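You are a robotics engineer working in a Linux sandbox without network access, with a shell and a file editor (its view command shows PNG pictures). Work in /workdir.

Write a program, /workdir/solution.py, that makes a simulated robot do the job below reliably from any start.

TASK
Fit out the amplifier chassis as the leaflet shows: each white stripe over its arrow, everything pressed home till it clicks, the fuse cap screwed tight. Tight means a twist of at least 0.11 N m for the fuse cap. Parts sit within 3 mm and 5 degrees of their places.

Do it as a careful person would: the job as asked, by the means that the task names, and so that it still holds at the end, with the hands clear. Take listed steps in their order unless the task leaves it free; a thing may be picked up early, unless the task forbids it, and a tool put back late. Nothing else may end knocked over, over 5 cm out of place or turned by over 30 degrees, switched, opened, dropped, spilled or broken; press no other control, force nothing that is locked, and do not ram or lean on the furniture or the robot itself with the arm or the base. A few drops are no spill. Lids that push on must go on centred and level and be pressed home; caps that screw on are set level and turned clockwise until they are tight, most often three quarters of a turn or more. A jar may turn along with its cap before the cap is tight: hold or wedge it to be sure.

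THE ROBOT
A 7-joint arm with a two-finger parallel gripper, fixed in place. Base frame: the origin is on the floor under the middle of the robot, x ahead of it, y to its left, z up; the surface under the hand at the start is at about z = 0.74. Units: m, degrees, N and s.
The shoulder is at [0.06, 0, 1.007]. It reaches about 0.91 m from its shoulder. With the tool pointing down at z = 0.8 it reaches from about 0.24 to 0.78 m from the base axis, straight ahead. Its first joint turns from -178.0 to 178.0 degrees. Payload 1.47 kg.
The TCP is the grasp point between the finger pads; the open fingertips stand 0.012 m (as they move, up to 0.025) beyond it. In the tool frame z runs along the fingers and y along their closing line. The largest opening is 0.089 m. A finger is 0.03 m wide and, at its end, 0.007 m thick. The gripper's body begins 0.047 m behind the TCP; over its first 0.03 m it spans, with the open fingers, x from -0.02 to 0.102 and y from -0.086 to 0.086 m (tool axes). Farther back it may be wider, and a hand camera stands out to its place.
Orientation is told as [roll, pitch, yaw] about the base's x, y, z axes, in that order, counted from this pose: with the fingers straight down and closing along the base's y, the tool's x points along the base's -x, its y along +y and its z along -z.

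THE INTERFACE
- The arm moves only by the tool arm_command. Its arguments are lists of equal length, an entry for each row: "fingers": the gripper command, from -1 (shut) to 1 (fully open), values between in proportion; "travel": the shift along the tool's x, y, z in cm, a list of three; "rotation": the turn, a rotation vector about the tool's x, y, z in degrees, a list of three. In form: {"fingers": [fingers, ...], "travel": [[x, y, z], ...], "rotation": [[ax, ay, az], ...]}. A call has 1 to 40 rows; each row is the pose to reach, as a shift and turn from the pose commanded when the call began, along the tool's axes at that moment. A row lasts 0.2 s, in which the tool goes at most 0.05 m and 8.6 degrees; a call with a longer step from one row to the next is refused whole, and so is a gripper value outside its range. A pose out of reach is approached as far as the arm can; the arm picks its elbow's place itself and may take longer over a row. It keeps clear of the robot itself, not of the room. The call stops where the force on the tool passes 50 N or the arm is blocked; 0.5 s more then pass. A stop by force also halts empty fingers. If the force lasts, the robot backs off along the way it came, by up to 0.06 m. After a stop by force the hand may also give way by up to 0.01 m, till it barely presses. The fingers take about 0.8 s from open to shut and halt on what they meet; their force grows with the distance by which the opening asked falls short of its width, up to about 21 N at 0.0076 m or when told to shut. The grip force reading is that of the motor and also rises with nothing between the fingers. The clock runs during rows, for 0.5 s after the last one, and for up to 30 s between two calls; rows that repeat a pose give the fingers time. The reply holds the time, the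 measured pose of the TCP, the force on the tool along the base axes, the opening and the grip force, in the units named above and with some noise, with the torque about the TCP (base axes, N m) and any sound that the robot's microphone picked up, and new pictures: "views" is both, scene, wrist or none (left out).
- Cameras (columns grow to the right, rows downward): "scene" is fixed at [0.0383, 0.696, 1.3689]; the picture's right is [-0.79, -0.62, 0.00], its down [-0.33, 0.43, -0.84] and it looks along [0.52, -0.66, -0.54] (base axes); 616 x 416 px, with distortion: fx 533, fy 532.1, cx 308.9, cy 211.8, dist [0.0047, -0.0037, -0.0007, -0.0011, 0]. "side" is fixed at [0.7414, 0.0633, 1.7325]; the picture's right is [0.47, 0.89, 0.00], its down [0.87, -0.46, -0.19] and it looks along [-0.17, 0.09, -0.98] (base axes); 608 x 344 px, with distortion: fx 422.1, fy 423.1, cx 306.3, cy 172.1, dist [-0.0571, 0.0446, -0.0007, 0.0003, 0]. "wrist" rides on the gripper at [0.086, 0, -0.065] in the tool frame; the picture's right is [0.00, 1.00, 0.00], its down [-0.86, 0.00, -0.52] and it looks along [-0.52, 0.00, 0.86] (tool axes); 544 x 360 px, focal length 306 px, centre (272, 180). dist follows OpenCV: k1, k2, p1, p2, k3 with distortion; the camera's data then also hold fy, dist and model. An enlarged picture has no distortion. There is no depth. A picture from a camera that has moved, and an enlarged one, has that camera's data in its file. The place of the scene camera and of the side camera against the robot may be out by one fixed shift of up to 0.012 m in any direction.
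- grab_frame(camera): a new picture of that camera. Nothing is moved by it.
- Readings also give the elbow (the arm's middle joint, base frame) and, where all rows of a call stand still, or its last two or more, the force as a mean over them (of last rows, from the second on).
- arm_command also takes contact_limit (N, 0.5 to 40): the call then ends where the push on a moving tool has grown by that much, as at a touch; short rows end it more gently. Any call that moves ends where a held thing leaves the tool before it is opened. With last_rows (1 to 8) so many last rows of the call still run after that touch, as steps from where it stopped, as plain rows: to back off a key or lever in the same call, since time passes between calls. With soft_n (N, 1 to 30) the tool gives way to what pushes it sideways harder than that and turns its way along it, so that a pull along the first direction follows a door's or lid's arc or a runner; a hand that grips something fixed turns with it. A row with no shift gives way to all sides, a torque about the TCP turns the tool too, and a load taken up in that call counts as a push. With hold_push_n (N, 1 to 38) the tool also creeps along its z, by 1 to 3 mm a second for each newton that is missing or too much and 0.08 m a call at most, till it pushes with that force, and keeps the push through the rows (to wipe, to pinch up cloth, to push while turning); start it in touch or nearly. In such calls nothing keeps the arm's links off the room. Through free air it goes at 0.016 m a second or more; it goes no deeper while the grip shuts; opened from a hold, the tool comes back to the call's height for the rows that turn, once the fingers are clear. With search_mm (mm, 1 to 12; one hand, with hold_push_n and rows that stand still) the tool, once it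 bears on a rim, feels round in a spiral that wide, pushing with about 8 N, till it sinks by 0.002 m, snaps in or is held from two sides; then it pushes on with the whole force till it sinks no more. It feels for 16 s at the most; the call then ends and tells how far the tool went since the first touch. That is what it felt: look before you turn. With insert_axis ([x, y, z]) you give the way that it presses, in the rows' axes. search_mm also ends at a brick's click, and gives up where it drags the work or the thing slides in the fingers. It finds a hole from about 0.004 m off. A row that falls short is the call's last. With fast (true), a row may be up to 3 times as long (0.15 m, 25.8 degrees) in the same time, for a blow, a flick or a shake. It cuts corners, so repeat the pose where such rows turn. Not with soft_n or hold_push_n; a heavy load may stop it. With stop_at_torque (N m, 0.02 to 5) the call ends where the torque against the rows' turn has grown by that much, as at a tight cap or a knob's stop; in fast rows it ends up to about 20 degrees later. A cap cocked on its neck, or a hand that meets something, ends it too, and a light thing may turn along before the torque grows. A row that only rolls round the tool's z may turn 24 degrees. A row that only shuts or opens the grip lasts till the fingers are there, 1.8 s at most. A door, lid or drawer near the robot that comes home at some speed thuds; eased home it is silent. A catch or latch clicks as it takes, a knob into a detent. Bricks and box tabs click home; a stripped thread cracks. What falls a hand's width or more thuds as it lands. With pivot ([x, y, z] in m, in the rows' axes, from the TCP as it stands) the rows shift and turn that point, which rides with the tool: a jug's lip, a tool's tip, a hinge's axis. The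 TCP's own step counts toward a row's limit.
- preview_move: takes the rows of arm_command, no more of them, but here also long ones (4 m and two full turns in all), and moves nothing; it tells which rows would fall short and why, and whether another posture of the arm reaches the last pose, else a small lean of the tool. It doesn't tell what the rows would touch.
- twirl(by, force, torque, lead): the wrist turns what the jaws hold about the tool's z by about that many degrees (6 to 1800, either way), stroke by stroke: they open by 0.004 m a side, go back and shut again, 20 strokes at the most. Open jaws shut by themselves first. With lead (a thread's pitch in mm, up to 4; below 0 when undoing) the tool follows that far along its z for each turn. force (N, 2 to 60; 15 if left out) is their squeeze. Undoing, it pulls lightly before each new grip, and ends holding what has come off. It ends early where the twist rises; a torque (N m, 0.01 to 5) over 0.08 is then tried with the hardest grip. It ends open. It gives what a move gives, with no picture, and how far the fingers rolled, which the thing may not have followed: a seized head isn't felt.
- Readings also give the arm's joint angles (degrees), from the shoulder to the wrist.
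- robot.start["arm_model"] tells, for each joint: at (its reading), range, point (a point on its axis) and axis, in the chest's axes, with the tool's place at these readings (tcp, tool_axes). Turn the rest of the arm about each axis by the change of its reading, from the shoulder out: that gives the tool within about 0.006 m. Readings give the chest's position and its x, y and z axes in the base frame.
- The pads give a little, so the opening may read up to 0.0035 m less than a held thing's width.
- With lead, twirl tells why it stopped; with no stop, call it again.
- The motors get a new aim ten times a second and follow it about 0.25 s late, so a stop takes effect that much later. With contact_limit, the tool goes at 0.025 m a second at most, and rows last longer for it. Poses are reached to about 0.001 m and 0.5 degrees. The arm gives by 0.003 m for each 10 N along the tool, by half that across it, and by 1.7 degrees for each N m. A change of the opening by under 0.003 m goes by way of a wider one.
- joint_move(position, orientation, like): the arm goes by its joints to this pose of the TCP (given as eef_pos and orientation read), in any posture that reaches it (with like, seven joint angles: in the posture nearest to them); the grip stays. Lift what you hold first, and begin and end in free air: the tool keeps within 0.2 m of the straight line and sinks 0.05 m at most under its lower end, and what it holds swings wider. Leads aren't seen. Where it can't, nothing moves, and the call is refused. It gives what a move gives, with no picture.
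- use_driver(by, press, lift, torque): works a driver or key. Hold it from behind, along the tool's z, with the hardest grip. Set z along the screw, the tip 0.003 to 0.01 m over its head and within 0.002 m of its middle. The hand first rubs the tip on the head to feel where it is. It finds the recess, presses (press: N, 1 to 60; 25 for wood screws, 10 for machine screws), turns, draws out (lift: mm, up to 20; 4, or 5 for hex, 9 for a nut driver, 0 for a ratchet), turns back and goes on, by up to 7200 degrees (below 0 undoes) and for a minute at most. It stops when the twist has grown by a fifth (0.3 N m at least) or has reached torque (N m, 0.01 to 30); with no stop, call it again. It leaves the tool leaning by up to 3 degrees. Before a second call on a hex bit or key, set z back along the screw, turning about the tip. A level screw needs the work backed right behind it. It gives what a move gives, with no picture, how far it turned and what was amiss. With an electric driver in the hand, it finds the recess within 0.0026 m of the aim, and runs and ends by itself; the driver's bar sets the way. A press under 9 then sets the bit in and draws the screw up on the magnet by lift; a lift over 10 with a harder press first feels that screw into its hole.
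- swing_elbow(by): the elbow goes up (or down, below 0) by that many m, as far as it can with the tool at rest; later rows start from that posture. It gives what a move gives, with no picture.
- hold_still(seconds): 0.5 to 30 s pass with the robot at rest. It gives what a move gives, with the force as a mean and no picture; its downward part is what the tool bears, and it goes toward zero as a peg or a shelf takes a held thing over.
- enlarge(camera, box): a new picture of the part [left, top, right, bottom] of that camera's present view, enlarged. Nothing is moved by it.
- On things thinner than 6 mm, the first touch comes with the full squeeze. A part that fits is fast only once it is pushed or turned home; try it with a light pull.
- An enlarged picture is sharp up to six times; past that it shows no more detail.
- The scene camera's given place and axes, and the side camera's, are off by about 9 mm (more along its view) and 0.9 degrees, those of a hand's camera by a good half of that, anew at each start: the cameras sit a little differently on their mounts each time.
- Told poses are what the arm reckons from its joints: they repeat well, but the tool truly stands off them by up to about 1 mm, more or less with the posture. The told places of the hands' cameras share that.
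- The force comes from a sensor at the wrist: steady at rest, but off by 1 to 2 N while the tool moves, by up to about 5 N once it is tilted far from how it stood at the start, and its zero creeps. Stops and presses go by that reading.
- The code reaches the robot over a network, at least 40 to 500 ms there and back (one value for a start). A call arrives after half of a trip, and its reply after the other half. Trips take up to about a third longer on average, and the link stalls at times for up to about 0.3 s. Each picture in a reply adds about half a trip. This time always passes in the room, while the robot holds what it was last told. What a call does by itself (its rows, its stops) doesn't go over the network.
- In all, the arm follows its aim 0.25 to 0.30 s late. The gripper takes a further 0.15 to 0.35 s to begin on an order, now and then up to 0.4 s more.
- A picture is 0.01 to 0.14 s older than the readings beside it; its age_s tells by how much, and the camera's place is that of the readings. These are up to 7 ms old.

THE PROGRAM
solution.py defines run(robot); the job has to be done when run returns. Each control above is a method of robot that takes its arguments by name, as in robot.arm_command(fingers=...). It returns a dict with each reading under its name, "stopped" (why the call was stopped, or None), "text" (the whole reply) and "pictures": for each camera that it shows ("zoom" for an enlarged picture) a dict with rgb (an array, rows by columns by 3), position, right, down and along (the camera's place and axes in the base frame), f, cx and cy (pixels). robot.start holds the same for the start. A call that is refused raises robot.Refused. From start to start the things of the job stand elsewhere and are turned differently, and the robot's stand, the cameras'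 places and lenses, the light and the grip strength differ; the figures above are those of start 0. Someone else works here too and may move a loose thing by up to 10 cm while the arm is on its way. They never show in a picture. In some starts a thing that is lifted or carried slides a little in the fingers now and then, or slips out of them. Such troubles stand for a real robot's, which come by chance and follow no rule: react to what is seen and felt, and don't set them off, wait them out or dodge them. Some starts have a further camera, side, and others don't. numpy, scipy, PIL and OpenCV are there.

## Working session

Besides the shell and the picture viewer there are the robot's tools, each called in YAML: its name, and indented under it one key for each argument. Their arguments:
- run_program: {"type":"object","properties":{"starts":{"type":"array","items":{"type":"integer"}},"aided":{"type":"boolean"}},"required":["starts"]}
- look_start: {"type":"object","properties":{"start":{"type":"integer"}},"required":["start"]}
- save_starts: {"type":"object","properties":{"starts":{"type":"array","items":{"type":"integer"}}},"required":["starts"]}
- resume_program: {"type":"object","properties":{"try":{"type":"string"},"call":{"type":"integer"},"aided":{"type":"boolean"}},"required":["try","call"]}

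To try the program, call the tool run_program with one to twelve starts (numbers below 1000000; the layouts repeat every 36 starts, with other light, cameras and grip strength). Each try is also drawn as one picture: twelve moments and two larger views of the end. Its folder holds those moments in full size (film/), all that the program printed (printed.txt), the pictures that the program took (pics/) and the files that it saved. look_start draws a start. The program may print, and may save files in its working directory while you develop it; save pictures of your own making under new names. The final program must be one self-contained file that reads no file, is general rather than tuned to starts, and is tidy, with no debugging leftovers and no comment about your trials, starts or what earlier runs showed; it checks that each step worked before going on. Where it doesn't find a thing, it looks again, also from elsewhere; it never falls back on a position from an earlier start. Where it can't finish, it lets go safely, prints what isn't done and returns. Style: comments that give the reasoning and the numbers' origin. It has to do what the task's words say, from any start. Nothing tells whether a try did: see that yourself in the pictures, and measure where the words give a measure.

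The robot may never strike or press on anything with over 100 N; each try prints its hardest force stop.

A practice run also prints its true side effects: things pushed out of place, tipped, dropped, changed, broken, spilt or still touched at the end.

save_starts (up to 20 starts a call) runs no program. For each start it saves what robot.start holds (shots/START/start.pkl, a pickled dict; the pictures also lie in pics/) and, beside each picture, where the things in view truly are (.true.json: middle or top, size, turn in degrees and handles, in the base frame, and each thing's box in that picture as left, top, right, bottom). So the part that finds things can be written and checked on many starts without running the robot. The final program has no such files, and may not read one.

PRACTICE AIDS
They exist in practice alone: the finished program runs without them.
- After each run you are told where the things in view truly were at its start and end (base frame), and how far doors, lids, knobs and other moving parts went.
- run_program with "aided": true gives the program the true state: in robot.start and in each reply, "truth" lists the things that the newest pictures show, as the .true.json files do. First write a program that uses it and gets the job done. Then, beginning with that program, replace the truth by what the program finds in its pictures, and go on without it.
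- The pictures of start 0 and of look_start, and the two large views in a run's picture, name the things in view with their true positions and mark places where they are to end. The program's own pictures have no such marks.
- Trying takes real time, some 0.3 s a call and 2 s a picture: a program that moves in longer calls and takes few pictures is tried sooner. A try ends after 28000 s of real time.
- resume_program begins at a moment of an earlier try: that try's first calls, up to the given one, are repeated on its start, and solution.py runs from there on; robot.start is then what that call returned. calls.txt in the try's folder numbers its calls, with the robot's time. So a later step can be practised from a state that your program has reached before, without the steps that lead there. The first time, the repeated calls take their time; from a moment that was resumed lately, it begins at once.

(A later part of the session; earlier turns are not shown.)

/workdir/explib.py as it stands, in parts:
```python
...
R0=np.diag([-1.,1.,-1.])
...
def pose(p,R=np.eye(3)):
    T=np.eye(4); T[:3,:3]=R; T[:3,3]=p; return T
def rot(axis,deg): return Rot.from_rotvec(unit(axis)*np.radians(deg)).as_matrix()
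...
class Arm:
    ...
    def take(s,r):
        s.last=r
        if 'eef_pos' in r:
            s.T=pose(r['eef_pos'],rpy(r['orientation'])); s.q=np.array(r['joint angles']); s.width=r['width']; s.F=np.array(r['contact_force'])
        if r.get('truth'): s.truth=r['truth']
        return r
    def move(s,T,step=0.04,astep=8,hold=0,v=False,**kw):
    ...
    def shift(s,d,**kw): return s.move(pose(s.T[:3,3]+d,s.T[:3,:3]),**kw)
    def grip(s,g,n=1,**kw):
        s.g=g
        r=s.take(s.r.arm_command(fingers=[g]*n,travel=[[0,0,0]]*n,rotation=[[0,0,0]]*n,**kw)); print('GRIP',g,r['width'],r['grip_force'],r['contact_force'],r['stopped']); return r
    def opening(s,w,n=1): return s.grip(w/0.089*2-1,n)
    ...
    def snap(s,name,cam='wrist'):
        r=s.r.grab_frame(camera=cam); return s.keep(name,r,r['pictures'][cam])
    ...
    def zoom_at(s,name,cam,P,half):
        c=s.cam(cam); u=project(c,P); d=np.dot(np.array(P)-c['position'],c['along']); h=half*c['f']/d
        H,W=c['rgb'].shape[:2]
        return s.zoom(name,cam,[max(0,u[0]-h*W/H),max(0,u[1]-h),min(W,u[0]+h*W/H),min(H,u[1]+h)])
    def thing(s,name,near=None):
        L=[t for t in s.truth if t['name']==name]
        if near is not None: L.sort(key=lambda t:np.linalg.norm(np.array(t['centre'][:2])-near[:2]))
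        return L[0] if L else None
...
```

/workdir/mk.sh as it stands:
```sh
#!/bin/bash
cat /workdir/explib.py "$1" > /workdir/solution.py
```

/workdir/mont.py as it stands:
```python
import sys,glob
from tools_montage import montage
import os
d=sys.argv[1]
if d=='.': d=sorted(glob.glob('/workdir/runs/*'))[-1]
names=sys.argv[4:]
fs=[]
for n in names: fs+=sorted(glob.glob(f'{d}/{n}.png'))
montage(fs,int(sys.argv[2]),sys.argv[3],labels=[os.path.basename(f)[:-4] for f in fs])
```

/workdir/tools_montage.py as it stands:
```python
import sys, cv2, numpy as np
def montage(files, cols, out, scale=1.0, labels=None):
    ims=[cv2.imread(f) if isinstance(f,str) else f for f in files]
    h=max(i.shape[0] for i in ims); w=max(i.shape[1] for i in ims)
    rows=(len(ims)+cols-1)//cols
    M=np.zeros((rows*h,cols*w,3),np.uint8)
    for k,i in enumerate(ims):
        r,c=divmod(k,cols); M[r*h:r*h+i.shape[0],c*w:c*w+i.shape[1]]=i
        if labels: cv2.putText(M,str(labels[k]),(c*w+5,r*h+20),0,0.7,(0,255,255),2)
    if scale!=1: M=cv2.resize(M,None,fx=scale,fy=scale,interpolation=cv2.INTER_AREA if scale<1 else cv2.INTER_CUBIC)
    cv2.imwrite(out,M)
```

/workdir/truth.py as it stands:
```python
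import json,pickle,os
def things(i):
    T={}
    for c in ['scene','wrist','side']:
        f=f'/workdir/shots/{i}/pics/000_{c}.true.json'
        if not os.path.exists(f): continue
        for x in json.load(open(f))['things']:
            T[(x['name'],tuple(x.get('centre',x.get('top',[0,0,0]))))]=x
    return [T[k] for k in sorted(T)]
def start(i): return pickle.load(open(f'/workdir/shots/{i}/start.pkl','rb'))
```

View /workdir/tmp/a.png

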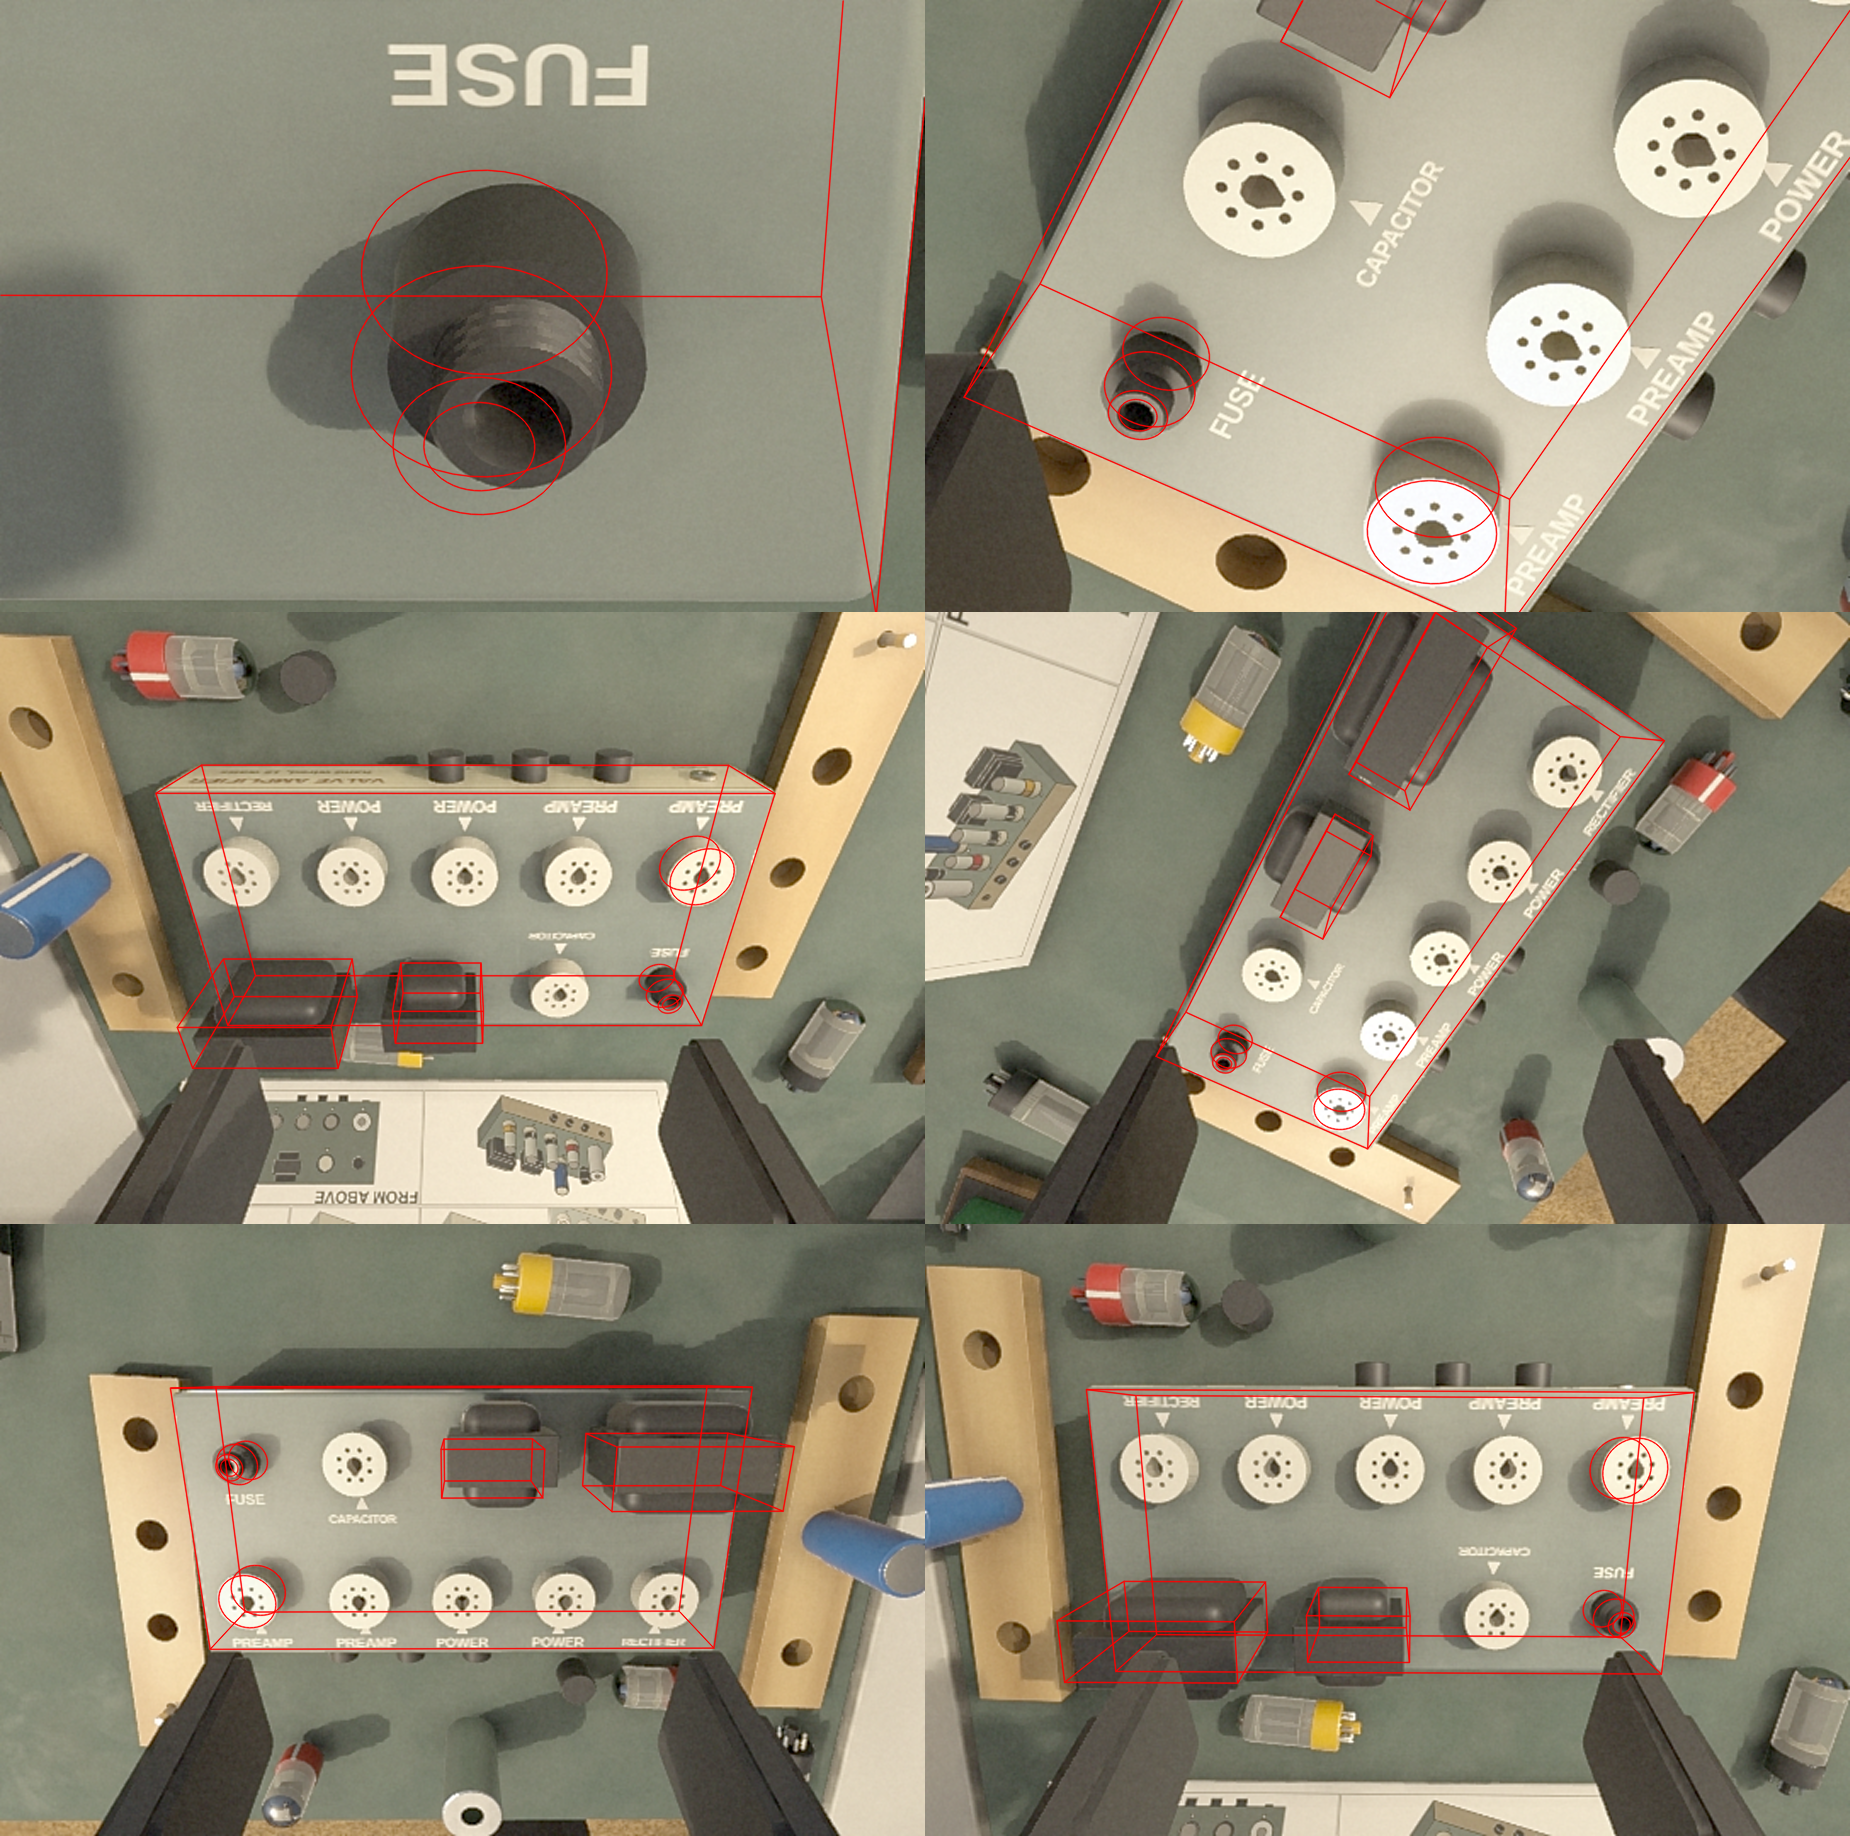

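```bash
cd /workdir; cat >> explib.py <<'E'
def down(p,yaw): return pose(p,rot([0,0,1],yaw)@R0)
def brief(r): return ' | '.join(l for l in r['text'].split('\n') if not l.startswith(('chest','elbow','joint')))
CH=pose([0.5686,0.1043,0.74],rot([0,0,1],-90+0.11))
def ch(u,v,z): return (CH@[u,v,z,1])[:3]
E
cat > exp/e3.py <<'E'
def run(robot):
    a=Arm(robot)
    f=np.array([0.421,0.319,0.787])
    a.opening(0.03); a.move(down(f+[0,0,0.08],0)); a.move(down(f,0),step=0.02); a.snap('f0'); a.grip(-1); a.snap('f1')
    a.move(down(f+[0,0,0.12],0),step=0.02); a.zoom_at('f2','wrist',a.T[:3,3]+[0,0,-0.025],0.025)
    h=ch(-0.125,0.04,0.0765)
    a.move(down(h+[0,0,0.08],0)); a.move(down(h+[0,0,0.048],0),hold=2,v=True); a.zoom_at('f3','wrist',a.T[:3,3]+[0,0,-0.035],0.025)
    r=a.move(down(h+[0,0,0.022],0),contact_limit=4,step=0.003); print(brief(r))
    a.zoom_at('f4','wrist',a.T[:3,3]+[0,0,-0.035],0.025)
    r=a.opening(0.025); print(brief(r)); a.shift([0,0,0.04]); a.zoom_at('f5','wrist',h,0.025); print(a.thing('fuse'))
    a.grip(-1); r=a.move(down(h+[0,0,0.026],0),contact_limit=6,step=0.003); print(brief(r)); 
    a.shift([0,0,0.06]); a.zoom_at('f6','wrist',h,0.025); print(a.thing('fuse'))
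    a.opening(0.05)
    c=np.array([0.44,0.02,0.772])
    a.move(down(h+[0,0,0.15],0));a.move(down(c+[0,0,0.17],90)); a.move(down(c,90),step=0.02); a.snap('c0'); a.grip(-1); a.snap('c1')
    a.move(down(c+[0,0,0.17],90),step=0.02); a.zoom_at('c2','wrist',a.T[:3,3]+[0,0,-0.02],0.025)
    a.move(down(h+[0,0,0.12],0)); a.move(down(h+[0,0,0.048],0),hold=2,v=True); a.zoom_at('c3','wrist',a.T[:3,3]+[0,0,-0.035],0.03)
    r=a.move(down(h+[0,0,0.015],0),contact_limit=5,step=0.003); print(brief(r)); a.zoom_at('c4','wrist',a.T[:3,3]+[0,0,-0.035],0.03); print(a.thing('fuse cap'))
    for k in range(3):
        r=a.take(robot.twirl(by=720,torque=0.15,lead=1.5)); print(brief(r)); a.zoom_at('c5%d'%k,'wrist',h,0.03); print(a.thing('fuse cap'))
        if r['stopped']: break
    a.opening(0.05); a.shift([0,0,0.1]); a.zoom_at('c6','wrist',h,0.03)
E
./mk.sh exp/e3.py
```

```text
(no output)
```

run_program:
  starts: [0]
  aided: true

```text
start 0: the program ran to its end; ended at 50 s after 39 calls; force stops 0; side effects: none; picture: runs/006_start0/film.png
truly, at the start (base frame, m): amplifier chassis middle [0.56, 0.103, 0.798], turned -90.0 degrees; fuse middle [0.42, 0.318, 0.759], turned 87.0 degrees; short valve middle [0.434, -0.044, 0.755], turned -2.0 degrees; short valve middle [0.37, 0.227, 0.776], turned 93.0 degrees; tall valve middle [0.712, 0.389, 0.756], turned -100.0 degrees; tall valve middle [0.354, -0.148, 0.755], turned 87.0 degrees; rectifier valve middle [0.706, 0.042, 0.756], turned -5.0 degrees; capacitor can middle [0.554, -0.14, 0.787], turned -114.0 degrees; valve shield middle [0.38, 0.097, 0.779], turned 4.0 degrees; fuse cap middle [0.439, 0.019, 0.752], turned -149.0 degrees; valve stand middle [0.554, -0.14, 0.749], turned -92.0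 degrees; valve stand middle [0.52, 0.313, 0.749], turned -93.0 degrees
truly, at the end (base frame, m): amplifier chassis middle [0.56, 0.103, 0.798], turned -90.0 degrees; fuse middle [0.609, 0.228, 0.815], turned 85.0 degrees; short valve middle [0.434, -0.044, 0.755], turned -2.0 degrees; short valve middle [0.37, 0.227, 0.776], turned 93.0 degrees; tall valve middle [0.712, 0.389, 0.756], turned -100.0 degrees; tall valve middle [0.354, -0.148, 0.755], turned 87.0 degrees; rectifier valve middle [0.706, 0.042, 0.756], turned -5.0 degrees; capacitor can middle [0.554, -0.14, 0.787], turned -114.0 degrees; valve shield middle [0.38, 0.097, 0.779], turned 4.0 degrees; fuse cap middle [0.439, 0.019, 0.752], turned -149.0 degrees; valve stand middle [0.52, 0.313, 0.749], turned -93.0 degrees; leaflet middle [0.857, 0.069, 0.873], turned -90.0 degrees; blue power plug middle [0.558, 0.505, 0.746], turned -90.0 degrees; blue power plug middle [0.558, 0.557, 0.746], turned -90.0 degrees; blue power lead middle [0.445, 0.531, 0.742]; valve stand middle [0.554, -0.14, 0.749], turned -92.0 degrees
 | wrist_torque: [0.01, 0.04, 0.0] | width: 0.0 | grip_force: 15.2 | stopped in row 13: the force on the tool changed by as much as was asked; the commanded pose now lies on the row's line, as far along as the tool got
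{'name': 'fuse', 'centre': [0.609, 0.228, 0.815], 'size': [0.006, 0.006, 0.032], 'yaw': 85.0, 'tilt': 0, 'foot_top_z': [0.799, 0.831]}
GRIP 0.12359550561797761 0.0497 0.1 [-0.2, 0.1, 0.0] None
GRIP -1 0.0 17.1 [-0.2, 0.1, 0.2] None
MOVE clock: 41.1 | eef_pos: [0.6083, 0.2291, 0.864] | orientation: [0.2, -0.2, 0.2] | contact_force: [0.1, 0.2, 0.1] | mean force: [0.03, 0.36, -0.32] | wrist_torque: [-0.03, 0.01, 0.0] | width: 0.0 | grip_force: 17.0 | joint angles: [154.8, -96.8, -67.7, 88.7, -97.9, 111.7, -119.5] | elbow: [0.346, -0.081, 0.992] | joints allow a turn about the tool's z of: [300.0, -50.0] | chest position: [-0.0, 0.0, 1.0071] | chest axes: [[1.0, 0.0, 0.0], [0.0, 1.0, 0.0], [0.0, 0.0, 1.0]]
MOVE clock: 43.4 | eef_pos: [0.6088, 0.2294, 0.8556] | orientation: [0.2, -0.1, 0.2] | contact_force: [-0.1, 0.1, 0.2] | wrist_torque: [-0.03, -0.02, 0.0] | width: 0.0 | grip_force: 15.0 | joint angles: [154.5, -97.2, -68.7, 89.1, -98.1, 110.8, -119.6] | elbow: [0.346, -0.0819, 0.989] | joints allow a turn about the tool's z of: [300.0, -50.0] | chest position: [-0.0, 0.0, 1.0071] | chest axes: [[1.0, 0.0, 0.0], [0.0, 1.0, 0.0], [0.0, 0.0, 1.0]] | stopped in row 6: the force on the tool changed by as much as was asked; the commanded pose now lies on the row's line, as far along as the tool got
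clock: 43.4 | eef_pos: [0.6088, 0.2294, 0.8556] | orientation: [0.2, -0.1, 0.2] | contact_force: [-0.1, 0.1, 0.2] | wrist_torque: [-0.03, -0.02, 0.0] | width: 0.0 | grip_force: 15.0 | stopped in row 6: the force on the tool changed by as much as was asked; the commanded pose now lies on the row's line, as far along as the tool got
{'name': 'fuse cap', 'centre': [0.439, 0.019, 0.752], 'size': [0.025, 0.024, 0.025], 'yaw': -149.0, 'tilt': 0, 'foot_top_z': [0.74, 0.765]}
clock: 46.0 | eef_pos: [0.6088, 0.2295, 0.8556] | orientation: [0.2, -0.2, 0.2] | contact_force: [-0.4, 0.1, 0.2] | mean force: [-0.21, 0.14, 0.17] | wrist_torque: [-0.02, -0.06, 0.0] | width: 0.0 | grip_force: 17.2 | fingers rolled: 0.0 | strokes: 0 | stopped: the jaws are shut, and hold nothing
{'name': 'fuse cap', 'centre': [0.439, 0.019, 0.752], 'size': [0.025, 0.024, 0.025], 'yaw': -149.0, 'tilt': 0, 'foot_top_z': [0.74, 0.765]}
GRIP 0.12359550561797761 0.0505 0.2 [0.0, 0.2, 0.0] None
```

```bash
cd /workdir; d=$(ls -d runs/* | tail -1); cat $d/printed.txt; python3 mont.py . 4 tmp/a.png 'f?' 'c?' 'c??'
```

```text
GRIP -0.3258426966292135 0.03 0.0 [0.4, 0.0, -0.1] None
GRIP -1 0.0065 20.3 [-0.2, 0.3, -0.2] None
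MOVE clock: 14.0 | eef_pos: [0.608, 0.2288, 0.8641] | orientation: [0.0, 0.0, 0.0] | contact_force: [0.2, 0.2, -0.2] | mean force: [0.3, 0.11, -0.45] | wrist_torque: [-0.02, 0.03, 0.0] | width: 0.0065 | grip_force: 21.2 | joint angles: [159.8, -44.6, -122.8, 92.1, -40.2, 66.0, -133.5] | elbow: [0.287, -0.0368, 1.1961] | joints allow a turn about the tool's z of: [320.0, -50.0] | chest position: [-0.0, 0.0, 1.0071] | chest axes: [[1.0, 0.0, 0.0], [0.0, 1.0, 0.0], [0.0, 0.0, 1.0]]
MOVE clock: 17.1 | eef_pos: [0.6085, 0.2289, 0.843] | orientation: [0.0, -0.1, 0.0] | contact_force: [0.2, -0.8, 0.6] | wrist_torque: [-0.03, -0.02, 0.0] | width: 0.0065 | grip_force: 20.5 | joint angles: [160.1, -46.5, -123.7, 92.9, -42.2, 64.1, -132.4] | elbow: [0.294, -0.0379, 1.1879] | joints allow a turn about the tool's z of: [310.0, -50.0] | chest position: [-0.0, 0.0, 1.0071] | chest axes: [[1.0, 0.0, 0.0], [0.0, 1.0, 0.0], [0.0, 0.0, 1.0]] | stopped in row 9: the force on the tool changed by as much as was asked; the commanded pose now lies on the row's line, as far along as the tool got
clock: 17.1 | eef_pos: [0.6085, 0.2289, 0.843] | orientation: [0.0, -0.1, 0.0] | contact_force: [0.2, -0.8, 0.6] | wrist_torque: [-0.03, -0.02, 0.0] | width: 0.0065 | grip_force: 20.5 | stopped in row 9: the force on the tool changed by as much as was asked; the commanded pose now lies on the row's line, as far along as the tool got
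GRIP -0.4382022471910112 0.0248 0.1 [0.1, 0.1, 0.0] None
clock: 18.9 | eef_pos: [0.608, 0.2298, 0.8434] | orientation: [0.0, 0.0, 0.0] | contact_force: [0.1, 0.1, 0.0] | mean force: [0.04, 0.07, 0.17] | wrist_torque: [-0.01, 0.0, 0.0] | width: 0.0248 | grip_force: 0.1
{'name': 'fuse', 'centre': [0.609, 0.228, 0.815], 'size': [0.006, 0.006, 0.032], 'yaw': 85.0, 'tilt': 0, 'foot_top_z': [0.799, 0.831]}
GRIP -1 0.0 17.0 [-0.2, 0.1, 0.2] None
MOVE clock: 25.3 | eef_pos: [0.6089, 0.2293, 0.8558] | orientation: [0.0, 0.0, 0.0] | contact_force: [0.3, -0.1, 0.8] | wrist_torque: [0.01, 0.04, 0.0] | width: 0.0 | grip_force: 15.2 | joint angles: [159.8, -45.8, -122.7, 92.1, -41.5, 65.6, -132.8] | elbow: [0.2911, -0.038, 1.191] | joints allow a turn about the tool's z of: [310.0, -50.0] | chest position: [-0.0, 0.0, 1.0071] | chest axes: [[1.0, 0.0, 0.0], [0.0, 1.0, 0.0], [0.0, 0.0, 1.0]] | stopped in row 13: the force on the tool changed by as much as was asked; the commanded pose now lies on the row's line, as far along as the tool got
clock: 25.3 | eef_pos: [0.6089, 0.2293, 0.8558] | orientation: [0.0, 0.0, 0.0] | contact_force: [0.3, -0.1, 0.8] | wrist_torque: [0.01, 0.04, 0.0] | width: 0.0 | grip_force: 15.2 | stopped in row 13: the force on the tool changed by as much as was asked; the commanded pose now lies on the row's line, as far along as the tool got
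{'name': 'fuse', 'centre': [0.609, 0.228, 0.815], 'size': [0.006, 0.006, 0.032], 'yaw': 85.0, 'tilt': 0, 'foot_top_z': [0.799, 0.831]}
GRIP 0.12359550561797761 0.0497 0.1 [-0.2, 0.1, 0.0] None
GRIP -1 0.0 17.1 [-0.2, 0.1, 0.2] None
MOVE clock: 41.1 | eef_pos: [0.6083, 0.2291, 0.864] | orientation: [0.2, -0.2, 0.2] | contact_force: [0.1, 0.2, 0.1] | mean force: [0.03, 0.36, -0.32] | wrist_torque: [-0.03, 0.01, 0.0] | width: 0.0 | grip_force: 17.0 | joint angles: [154.8, -96.8, -67.7, 88.7, -97.9, 111.7, -119.5] | elbow: [0.346, -0.081, 0.992] | joints allow a turn about the tool's z of: [300.0, -50.0] | chest position: [-0.0, 0.0, 1.0071] | chest axes: [[1.0, 0.0, 0.0], [0.0, 1.0, 0.0], [0.0, 0.0, 1.0]]
MOVE clock: 43.4 | eef_pos: [0.6088, 0.2294, 0.8556] | orientation: [0.2, -0.1, 0.2] | contact_force: [-0.1, 0.1, 0.2] | wrist_torque: [-0.03, -0.02, 0.0] | width: 0.0 | grip_force: 15.0 | joint angles: [154.5, -97.2, -68.7, 89.1, -98.1, 110.8, -119.6] | elbow: [0.346, -0.0819, 0.989] | joints allow a turn about the tool's z of: [300.0, -50.0] | chest position: [-0.0, 0.0, 1.0071] | chest axes: [[1.0, 0.0, 0.0], [0.0, 1.0, 0.0], [0.0, 0.0, 1.0]] | stopped in row 6: the force on the tool changed by as much as was asked; the commanded pose now lies on the row's line, as far along as the tool got
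clock: 43.4 | eef_pos: [0.6088, 0.2294, 0.8556] | orientation: [0.2, -0.1, 0.2] | contact_force: [-0.1, 0.1, 0.2] | wrist_torque: [-0.03, -0.02, 0.0] | width: 0.0 | grip_force: 15.0 | stopped in row 6: the force on the tool changed by as much as was asked; the commanded pose now lies on the row's line, as far along as the tool got
{'name': 'fuse cap', 'centre': [0.439, 0.019, 0.752], 'size': [0.025, 0.024, 0.025], 'yaw': -149.0, 'tilt': 0, 'foot_top_z': [0.74, 0.765]}
clock: 46.0 | eef_pos: [0.6088, 0.2295, 0.8556] | orientation: [0.2, -0.2, 0.2] | contact_force: [-0.4, 0.1, 0.2] | mean force: [-0.21, 0.14, 0.17] | wrist_torque: [-0.02, -0.06, 0.0] | width: 0.0 | grip_force: 17.2 | fingers rolled: 0.0 | strokes: 0 | stopped: the jaws are shut, and hold nothing
{'name': 'fuse cap', 'centre': [0.439, 0.019, 0.752], 'size': [0.025, 0.024, 0.025], 'yaw': -149.0, 'tilt': 0, 'foot_top_z': [0.74, 0.765]}
GRIP 0.12359550561797761 0.0505 0.2 [0.0, 0.2, 0.0] None
```

View /workdir/tmp/a.png

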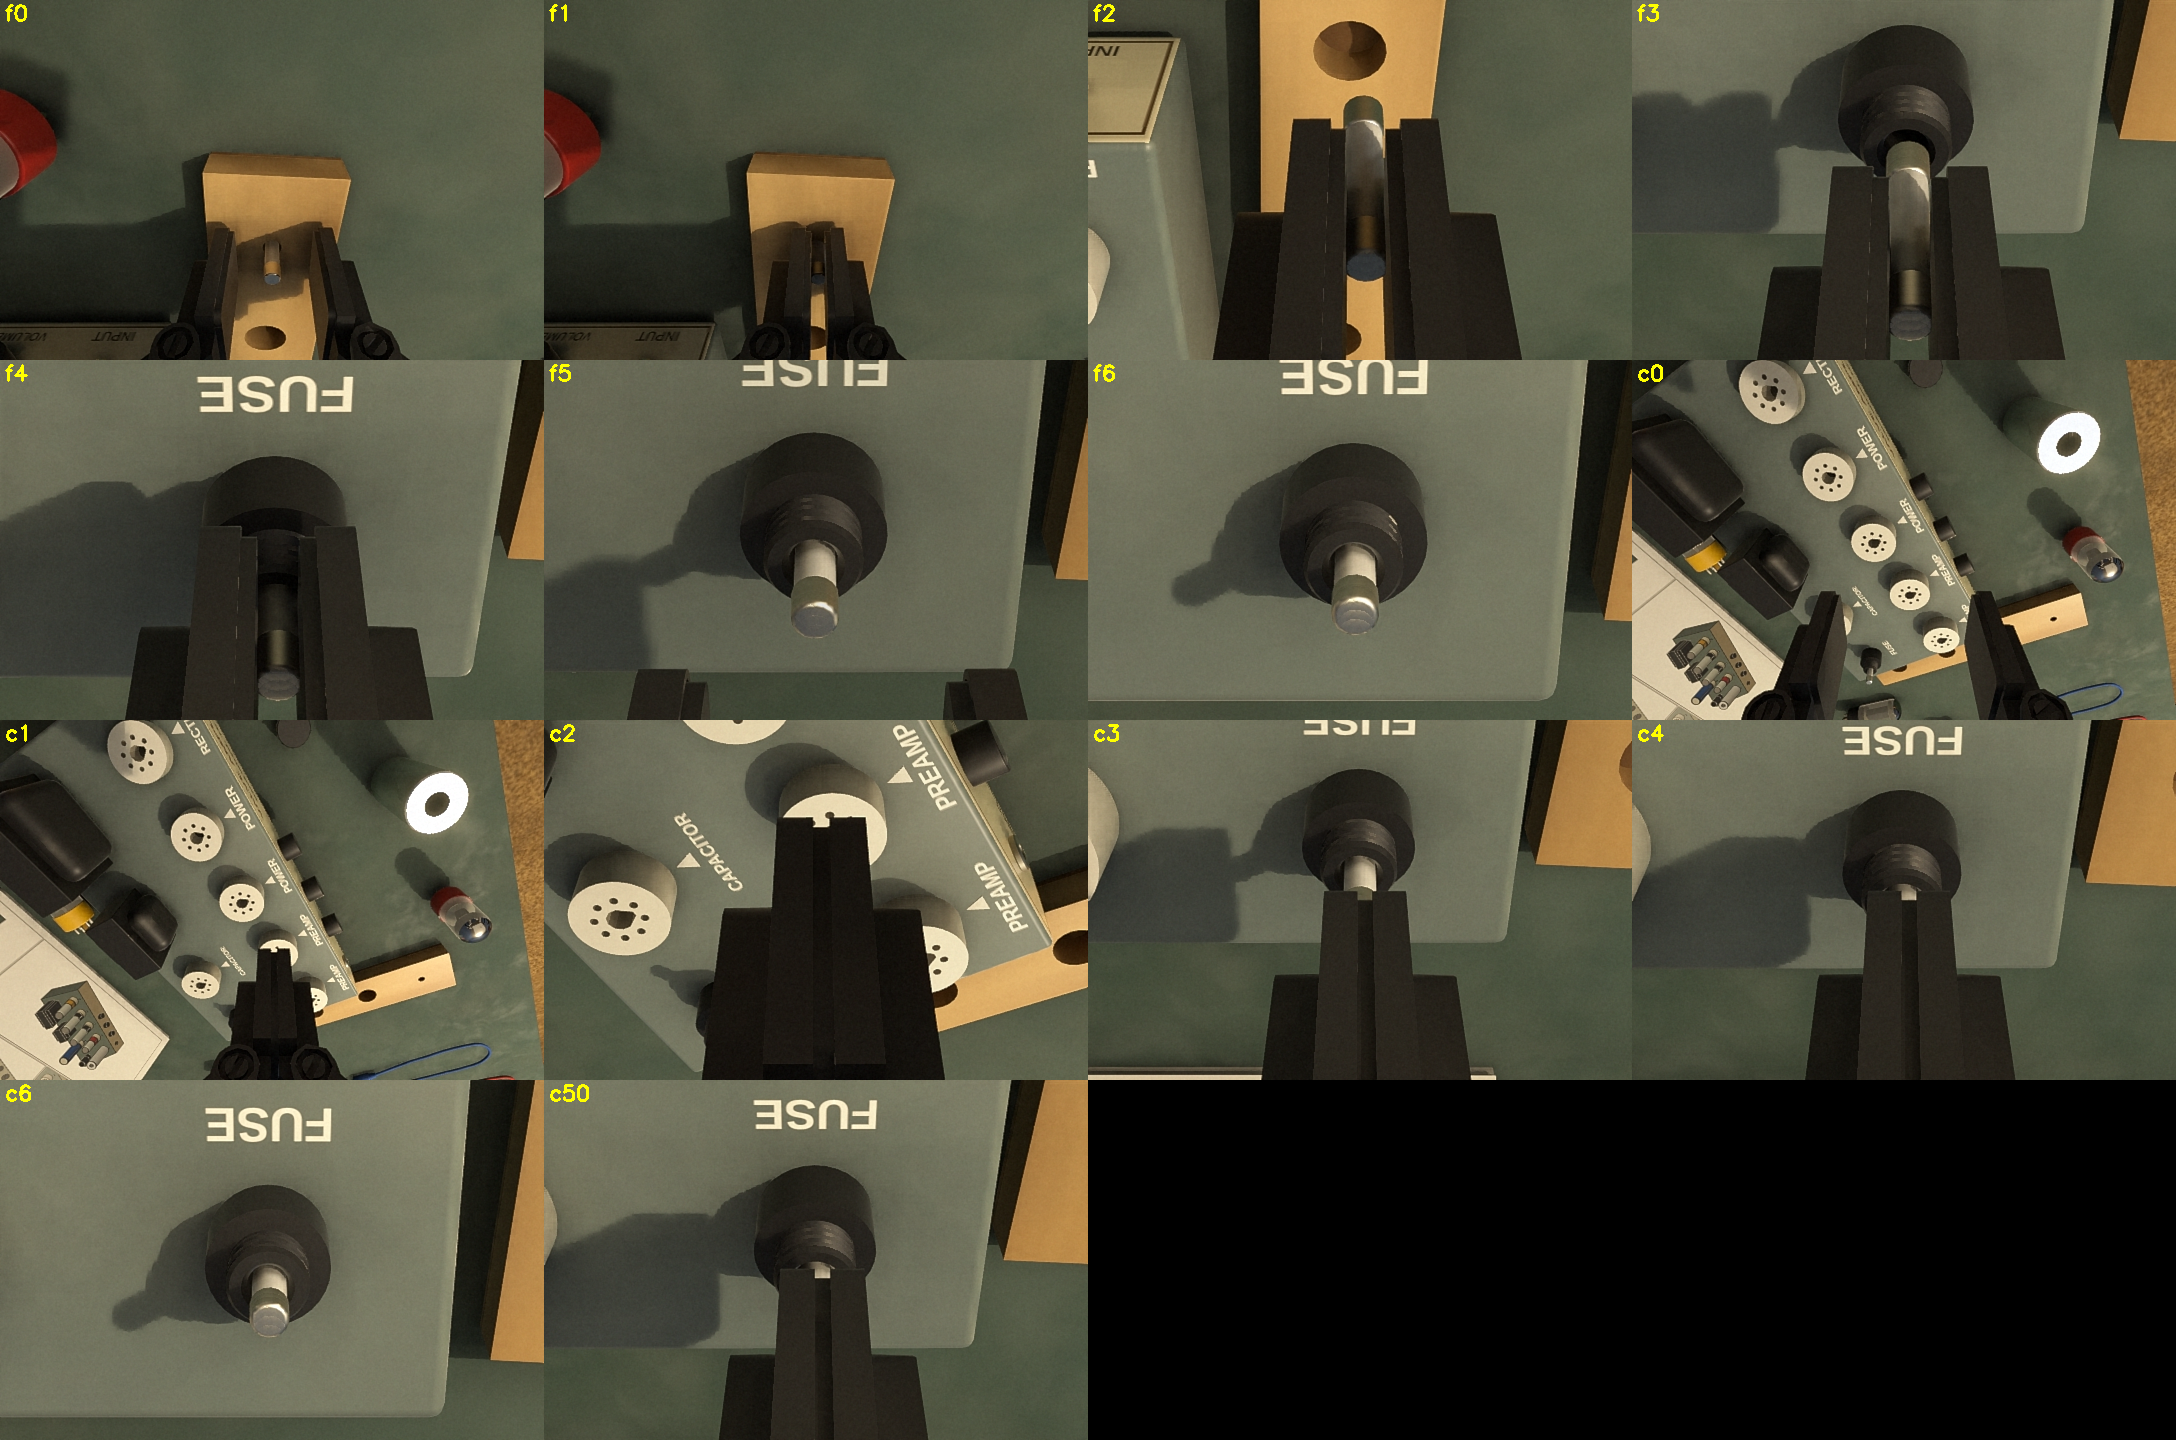

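```bash
cd /workdir; python3 - <<'E'
from truth import *
import numpy as np
for i in range(36):
    T=things(i); c=[x for x in T if x['name']=='amplifier chassis'][0]; a=np.radians(c['yaw']); R=np.array([[np.cos(a),-np.sin(a)],[np.sin(a),np.cos(a)]])
    S=np.array([[-.125,.04],[-.058,.04],[-.125,-.04],[-.06,-.04],[0,-.04],[.06,-.04],[.12,-.04]])+[0,.007]
    P=S@R.T+c['centre'][:2]-[0.06,0]
    rad=np.degrees(np.arctan2(c['centre'][1],c['centre'][0]-.06))
    s=f"{i:2d} {np.round(np.linalg.norm(P,axis=1)*1000).astype(int)} front{(c['yaw']-90-rad)%360-180:5.0f} "
    for x in T:
        if 'tilt' not in x or 'plug' in x['name'] or x['name'] in('leaflet','amplifier chassis','valve stand'): continue
        v=np.array(x['centre'][:2])-[.06,0]; r=np.linalg.norm(v)
        if r>0.70:
            s+=f"{x['name'][:8]} r={r:.3f} "+(f"L{abs((x['yaw']+90-np.degrees(np.arctan2(v[1],v[0]))+90)%180-90):.0f}" if x['tilt']>20 else 'up')+'; '
        if x['name'] in('fuse','fuse cap','valve shield') and x['tilt']>3 or (x['tilt']>20 and abs(x['centre'][2]-0.756)>0.0025): s+=f"!!{x['name']} {x['tilt']} {x['centre'][2]}"
    print(s)
E
```

```text
 0 [593 570 520 495 478 469 467] front  -12 tall val r=0.759 L41; 
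 1 [504 510 424 431 445 467 495] front   17 
 2 [561 575 482 498 520 548 580] front   23 capacito r=0.741 L52; 
 3 [638 649 559 570 587 610 637] front   18 tall val r=0.712 L49; 
 4 [509 568 553 606 657 710 763] front  118 tall val r=0.842 L86; 
 5 [536 536 456 456 465 480 503] front   11 
 6 [615 624 535 546 562 584 611] front   18 short va r=0.717 up; tall val r=0.826 L39; 
 7 [676 690 597 613 633 658 687] front   21 
 8 [636 636 556 556 563 575 594] front    9 tall val r=0.770 L85; 
 9 [569 565 490 485 488 498 515] front    6 tall val r=0.759 L55; 
10 [622 617 543 537 538 545 559] front    4 
11 [609 628 532 552 576 605 639] front   25 tall val r=0.822 L43; 
12 [549 532 474 454 444 442 448] front   -5 short va r=0.706 up; 
13 [516 526 437 447 465 490 520] front   20 
14 [606 605 526 525 530 542 561] front    8 tall val r=0.712 L89; 
15 [630 615 553 536 527 525 529] front   -5 
16 [631 602 563 530 506 487 476] front  -20 short va r=0.842 up; 
17 [590 574 514 496 487 485 490] front   -5 
18 [607 618 528 539 556 579 607] front   18 tall val r=0.776 L62; 
19 [674 655 599 578 565 557 557] front   -9 fuse cap r=0.705 up; 
20 [635 628 557 548 548 553 565] front    2 capacito r=0.733 L27; fuse cap r=0.708 up; tall val r=0.726 L76; 
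21 [559 583 483 510 540 576 615] front   32 
22 [663 650 585 571 564 563 569] front   -3 capacito r=0.753 L4; tall val r=0.787 L73; 
23 [690 687 610 607 610 618 633] front    5 tall val r=0.817 L84; 
24 [661 676 582 598 619 644 674] front   21 short va r=0.719 up; tall val r=0.707 L46; 
25 [683 645 749 716 690 668 651] front -155 capacito r=0.867 L82; fuse cap r=0.810 up; tall val r=0.794 L24; 
26 [643 633 565 554 551 554 564] front    0 short va r=0.716 up; short va r=0.759 up; !!tall valve 33 0.78
27 [730 696 664 628 598 573 553] front  -26 
28 [641 590 594 540 494 450 410] front  -47 capacito r=0.782 L20; tall val r=0.760 L61; 
29 [616 626 536 547 564 586 614] front   18 capacito r=0.750 L43; 
30 [531 561 459 492 528 568 612] front   38 capacito r=0.747 L64; short va r=0.792 up; 
31 [719 729 640 651 667 688 713] front   17 tall val r=0.837 L62; 
32 [651 605 710 670 637 608 583] front -147 
33 [593 597 513 517 528 546 569] front   13 tall val r=0.774 L35; 
34 [527 533 447 454 468 489 516] front   16 
35 [505 522 427 446 470 501 537] front   26 capacito r=0.757 L19; 
```

save_starts:
  starts: [36,37,40,61,62,72,1000,50025]

```text
shots/36: start.pkl, pics/000_scene.true.json, pics/000_wrist.true.json, pics/000_side.true.json
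shots/37: start.pkl, pics/000_scene.true.json, pics/000_wrist.true.json, pics/000_side.true.json
shots/40: start.pkl, pics/000_scene.true.json, pics/000_wrist.true.json, pics/000_side.true.json
shots/61: start.pkl, pics/000_scene.true.json, pics/000_wrist.true.json, pics/000_side.true.json
shots/62: start.pkl, pics/000_scene.true.json, pics/000_wrist.true.json, pics/000_side.true.json
shots/72: start.pkl, pics/000_scene.true.json, pics/000_wrist.true.json, pics/000_side.true.json
shots/1000: start.pkl, pics/000_scene.true.json, pics/000_wrist.true.json, pics/000_side.true.json
shots/50025: start.pkl, pics/000_scene.true.json, pics/000_wrist.true.json, pics/000_side.true.json
```

```bash
cd /workdir; python3 - <<'E'
from truth import *
import numpy as np
for i in [36,37,40,61,62,72,1000,50025]:
    for j in (i,i%36):
        T=things(j); d=start(j); print(j,list(d['pictures']),d['eef_pos'],[(x['centre'][:2],x['yaw']) for x in T if x['name'] in('amplifier chassis','capacitor can','tall valve')])
from explib import *
m=start(0)['arm_model']
def fk(m,q):
    T=np.eye(4); pts=[];ax=[]
    for i in range(7):
        pts.append(T[:3,:3]@m['point'][i]+T[:3,3]); ax.append(T[:3,:3]@m['axis'][i])
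        R=rot(m['axis'][i],q[i]-m['at'][i]); T=T@pose(np.array(m['point'][i])-R@m['point'][i],R)
    return T@pose(m['tcp'],np.array(m['tool_axes']).T),np.array(pts),np.array(ax)
for s in (0,5):
    T,p,a=fk(start(s)['arm_model'],np.zeros(7)); print(T,p,a,sep='\n')
for j in range(1,8):
    d=start(j); print(fk(m,d['joint angles'])[0][:3,3]+[0,0,1.007]-d['eef_pos'])
E
python3 -c "
from tools_montage import *
montage([f'shots/{i}/pics/000_side.png' for i in [4,11,16,23,25,26,27,28,31]],3,'tmp/a.png',labels=[4,11,16,23,25,26,27,28,31])"
```

```text
36 ['scene', 'wrist', 'side'] [0.4126, -0.1288, 1.1048] [([0.56, 0.103], -90.0), ([0.554, -0.14], -114.0), ([0.354, -0.148], 87.0), ([0.712, 0.388], -100.0)]
0 ['scene', 'wrist', 'side'] [0.3964, 0.055, 1.0486] [([0.56, 0.103], -90.0), ([0.554, -0.14], -114.0), ([0.354, -0.148], 87.0), ([0.712, 0.389], -100.0)]
37 ['scene', 'wrist', 'side'] [0.3061, -0.2974, 1.0998] [([0.517, -0.136], -90.0), ([0.477, -0.345], -110.0), ([0.342, -0.069], -87.0), ([0.478, -0.451], -91.0)]
1 ['scene', 'wrist', 'side'] [0.3736, 0.1161, 1.0568] [([0.517, -0.136], -90.0), ([0.477, -0.345], -110.0), ([0.342, -0.069], -87.0), ([0.478, -0.451], -91.0)]
40 ['scene', 'wrist', 'side'] [0.3904, 0.0263, 1.0501] [([0.666, 0.21], 47.0), ([0.749, 0.095], -179.0), ([0.546, 0.281], -65.0), ([0.876, 0.209], -162.0)]
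4 ['scene', 'wrist', 'side'] [0.4359, -0.155, 1.0657] [([0.666, 0.21], 47.0), ([0.749, 0.095], -178.0), ([0.546, 0.281], -65.0), ([0.876, 0.209], -162.0)]
61 ['scene', 'wrist', 'side'] [0.4596, 0.054, 1.0171] [([0.647, 0.301], 142.0), ([0.903, 0.204], -158.0), ([0.364, 0.449], -68.0), ([0.849, 0.085], -60.0)]
25 ['scene', 'wrist', 'side'] [0.4414, -0.045, 1.0191] [([0.647, 0.301], 142.0), ([0.903, 0.204], -158.0), ([0.364, 0.449], -68.0), ([0.849, 0.085], -60.0)]
62 ['scene', 'wrist', 'side'] [0.3915, -0.1823, 1.0534] [([0.643, -0.032], -93.0), ([0.44, -0.178], 113.0), ([0.378, 0.172], -169.0), ([0.601, -0.218], 73.0)]
26 ['scene', 'wrist', 'side'] [0.4391, -0.2432, 1.0387] [([0.643, -0.032], -93.0), ([0.44, -0.178], 113.0), ([0.378, 0.172], -169.0), ([0.601, -0.218], 73.0)]
72 ['scene', 'wrist', 'side'] [0.4388, -0.1474, 1.0215] [([0.56, 0.103], -90.0), ([0.554, -0.14], -114.0), ([0.354, -0.148], 87.0), ([0.712, 0.389], -100.0)]
0 ['scene', 'wrist', 'side'] [0.3964, 0.055, 1.0486] [([0.56, 0.103], -90.0), ([0.554, -0.14], -114.0), ([0.354, -0.148], 87.0), ([0.712, 0.389], -100.0)]
1000 ['scene', 'wrist', 'side'] [0.4517, 0.285, 1.022] [([0.366, 0.415], -83.0), ([0.586, 0.578], 118.0), ([0.351, 0.626], -6.0), ([0.623, 0.511], 13.0)]
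28 ['scene', 'wrist', 'side'] [0.3726, 0.3824, 1.0748] [([0.366, 0.415], -83.0), ([0.586, 0.578], 118.0), ([0.351, 0.626], -6.0), ([0.623, 0.511], 13.0)]
50025 ['scene', 'wrist', 'side'] [0.0521, -0.4675, 1.0629] [([0.24, -0.539], -130.0), ([0.007, -0.394], -34.0), ([-0.105, -0.5], 122.0), ([0.088, -0.417], -50.0)]
21 ['scene', 'wrist', 'side'] [0.3529, -0.1454, 1.0983] [([0.24, -0.539], -130.0), ([0.007, -0.394], -34.0), ([-0.105, -0.5], 122.0), ([0.088, -0.417], -50.0)]
[[-1.     -0.0001 -0.0001 -0.0412]
 [ 0.0001 -1.      0.     -0.0001]
 [-0.0001  0.      1.      0.8823]
 [ 0.      0.      0.      1.    ]]
[[ 0.06    0.      0.    ]
 [ 0.06    0.      0.    ]
 [ 0.06    0.      0.293 ]
 [ 0.1125 -0.      0.293 ]
 [ 0.0349  0.      0.6355]
 [ 0.0349  0.      0.6355]
 [-0.0411 -0.      0.7325]]
[[ 0.      0.      1.    ]
 [ 0.      1.      0.    ]
 [-0.0001 -0.      1.    ]
 [-0.0001  1.      0.    ]
 [-0.0001 -0.      1.    ]
 [ 0.      1.      0.    ]
 [-0.0001  0.      1.    ]]
[[-1.     -0.      0.0001 -0.0409]
 [ 0.     -1.      0.      0.    ]
 [ 0.0001  0.      1.      0.8824]
 [ 0.      0.      0.      1.    ]]
[[ 0.06    0.      0.    ]
 [ 0.06    0.      0.    ]
 [ 0.06    0.      0.293 ]
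 [ 0.1126 -0.      0.293 ]
 [ 0.0351  0.      0.6355]
 [ 0.0351  0.      0.6355]
 [-0.0409 -0.      0.7326]]
[[ 0.      0.      1.    ]
 [ 0.0001  1.      0.    ]
 [ 0.     -0.0001  1.    ]
 [ 0.      1.     -0.    ]
 [ 0.0001  0.      1.    ]
 [-0.      1.     -0.    ]
 [ 0.0001  0.      1.    ]]
[0.0004 0.     0.0002]
[ 0.0005 -0.0005  0.0003]
[-0.0002 -0.     -0.0003]
[ 0.0001 -0.0003 -0.0001]
[0.0001 0.0004 0.0002]
[ 0.0001 -0.0003  0.0001]
[-0.0002  0.0004 -0.0001]
```

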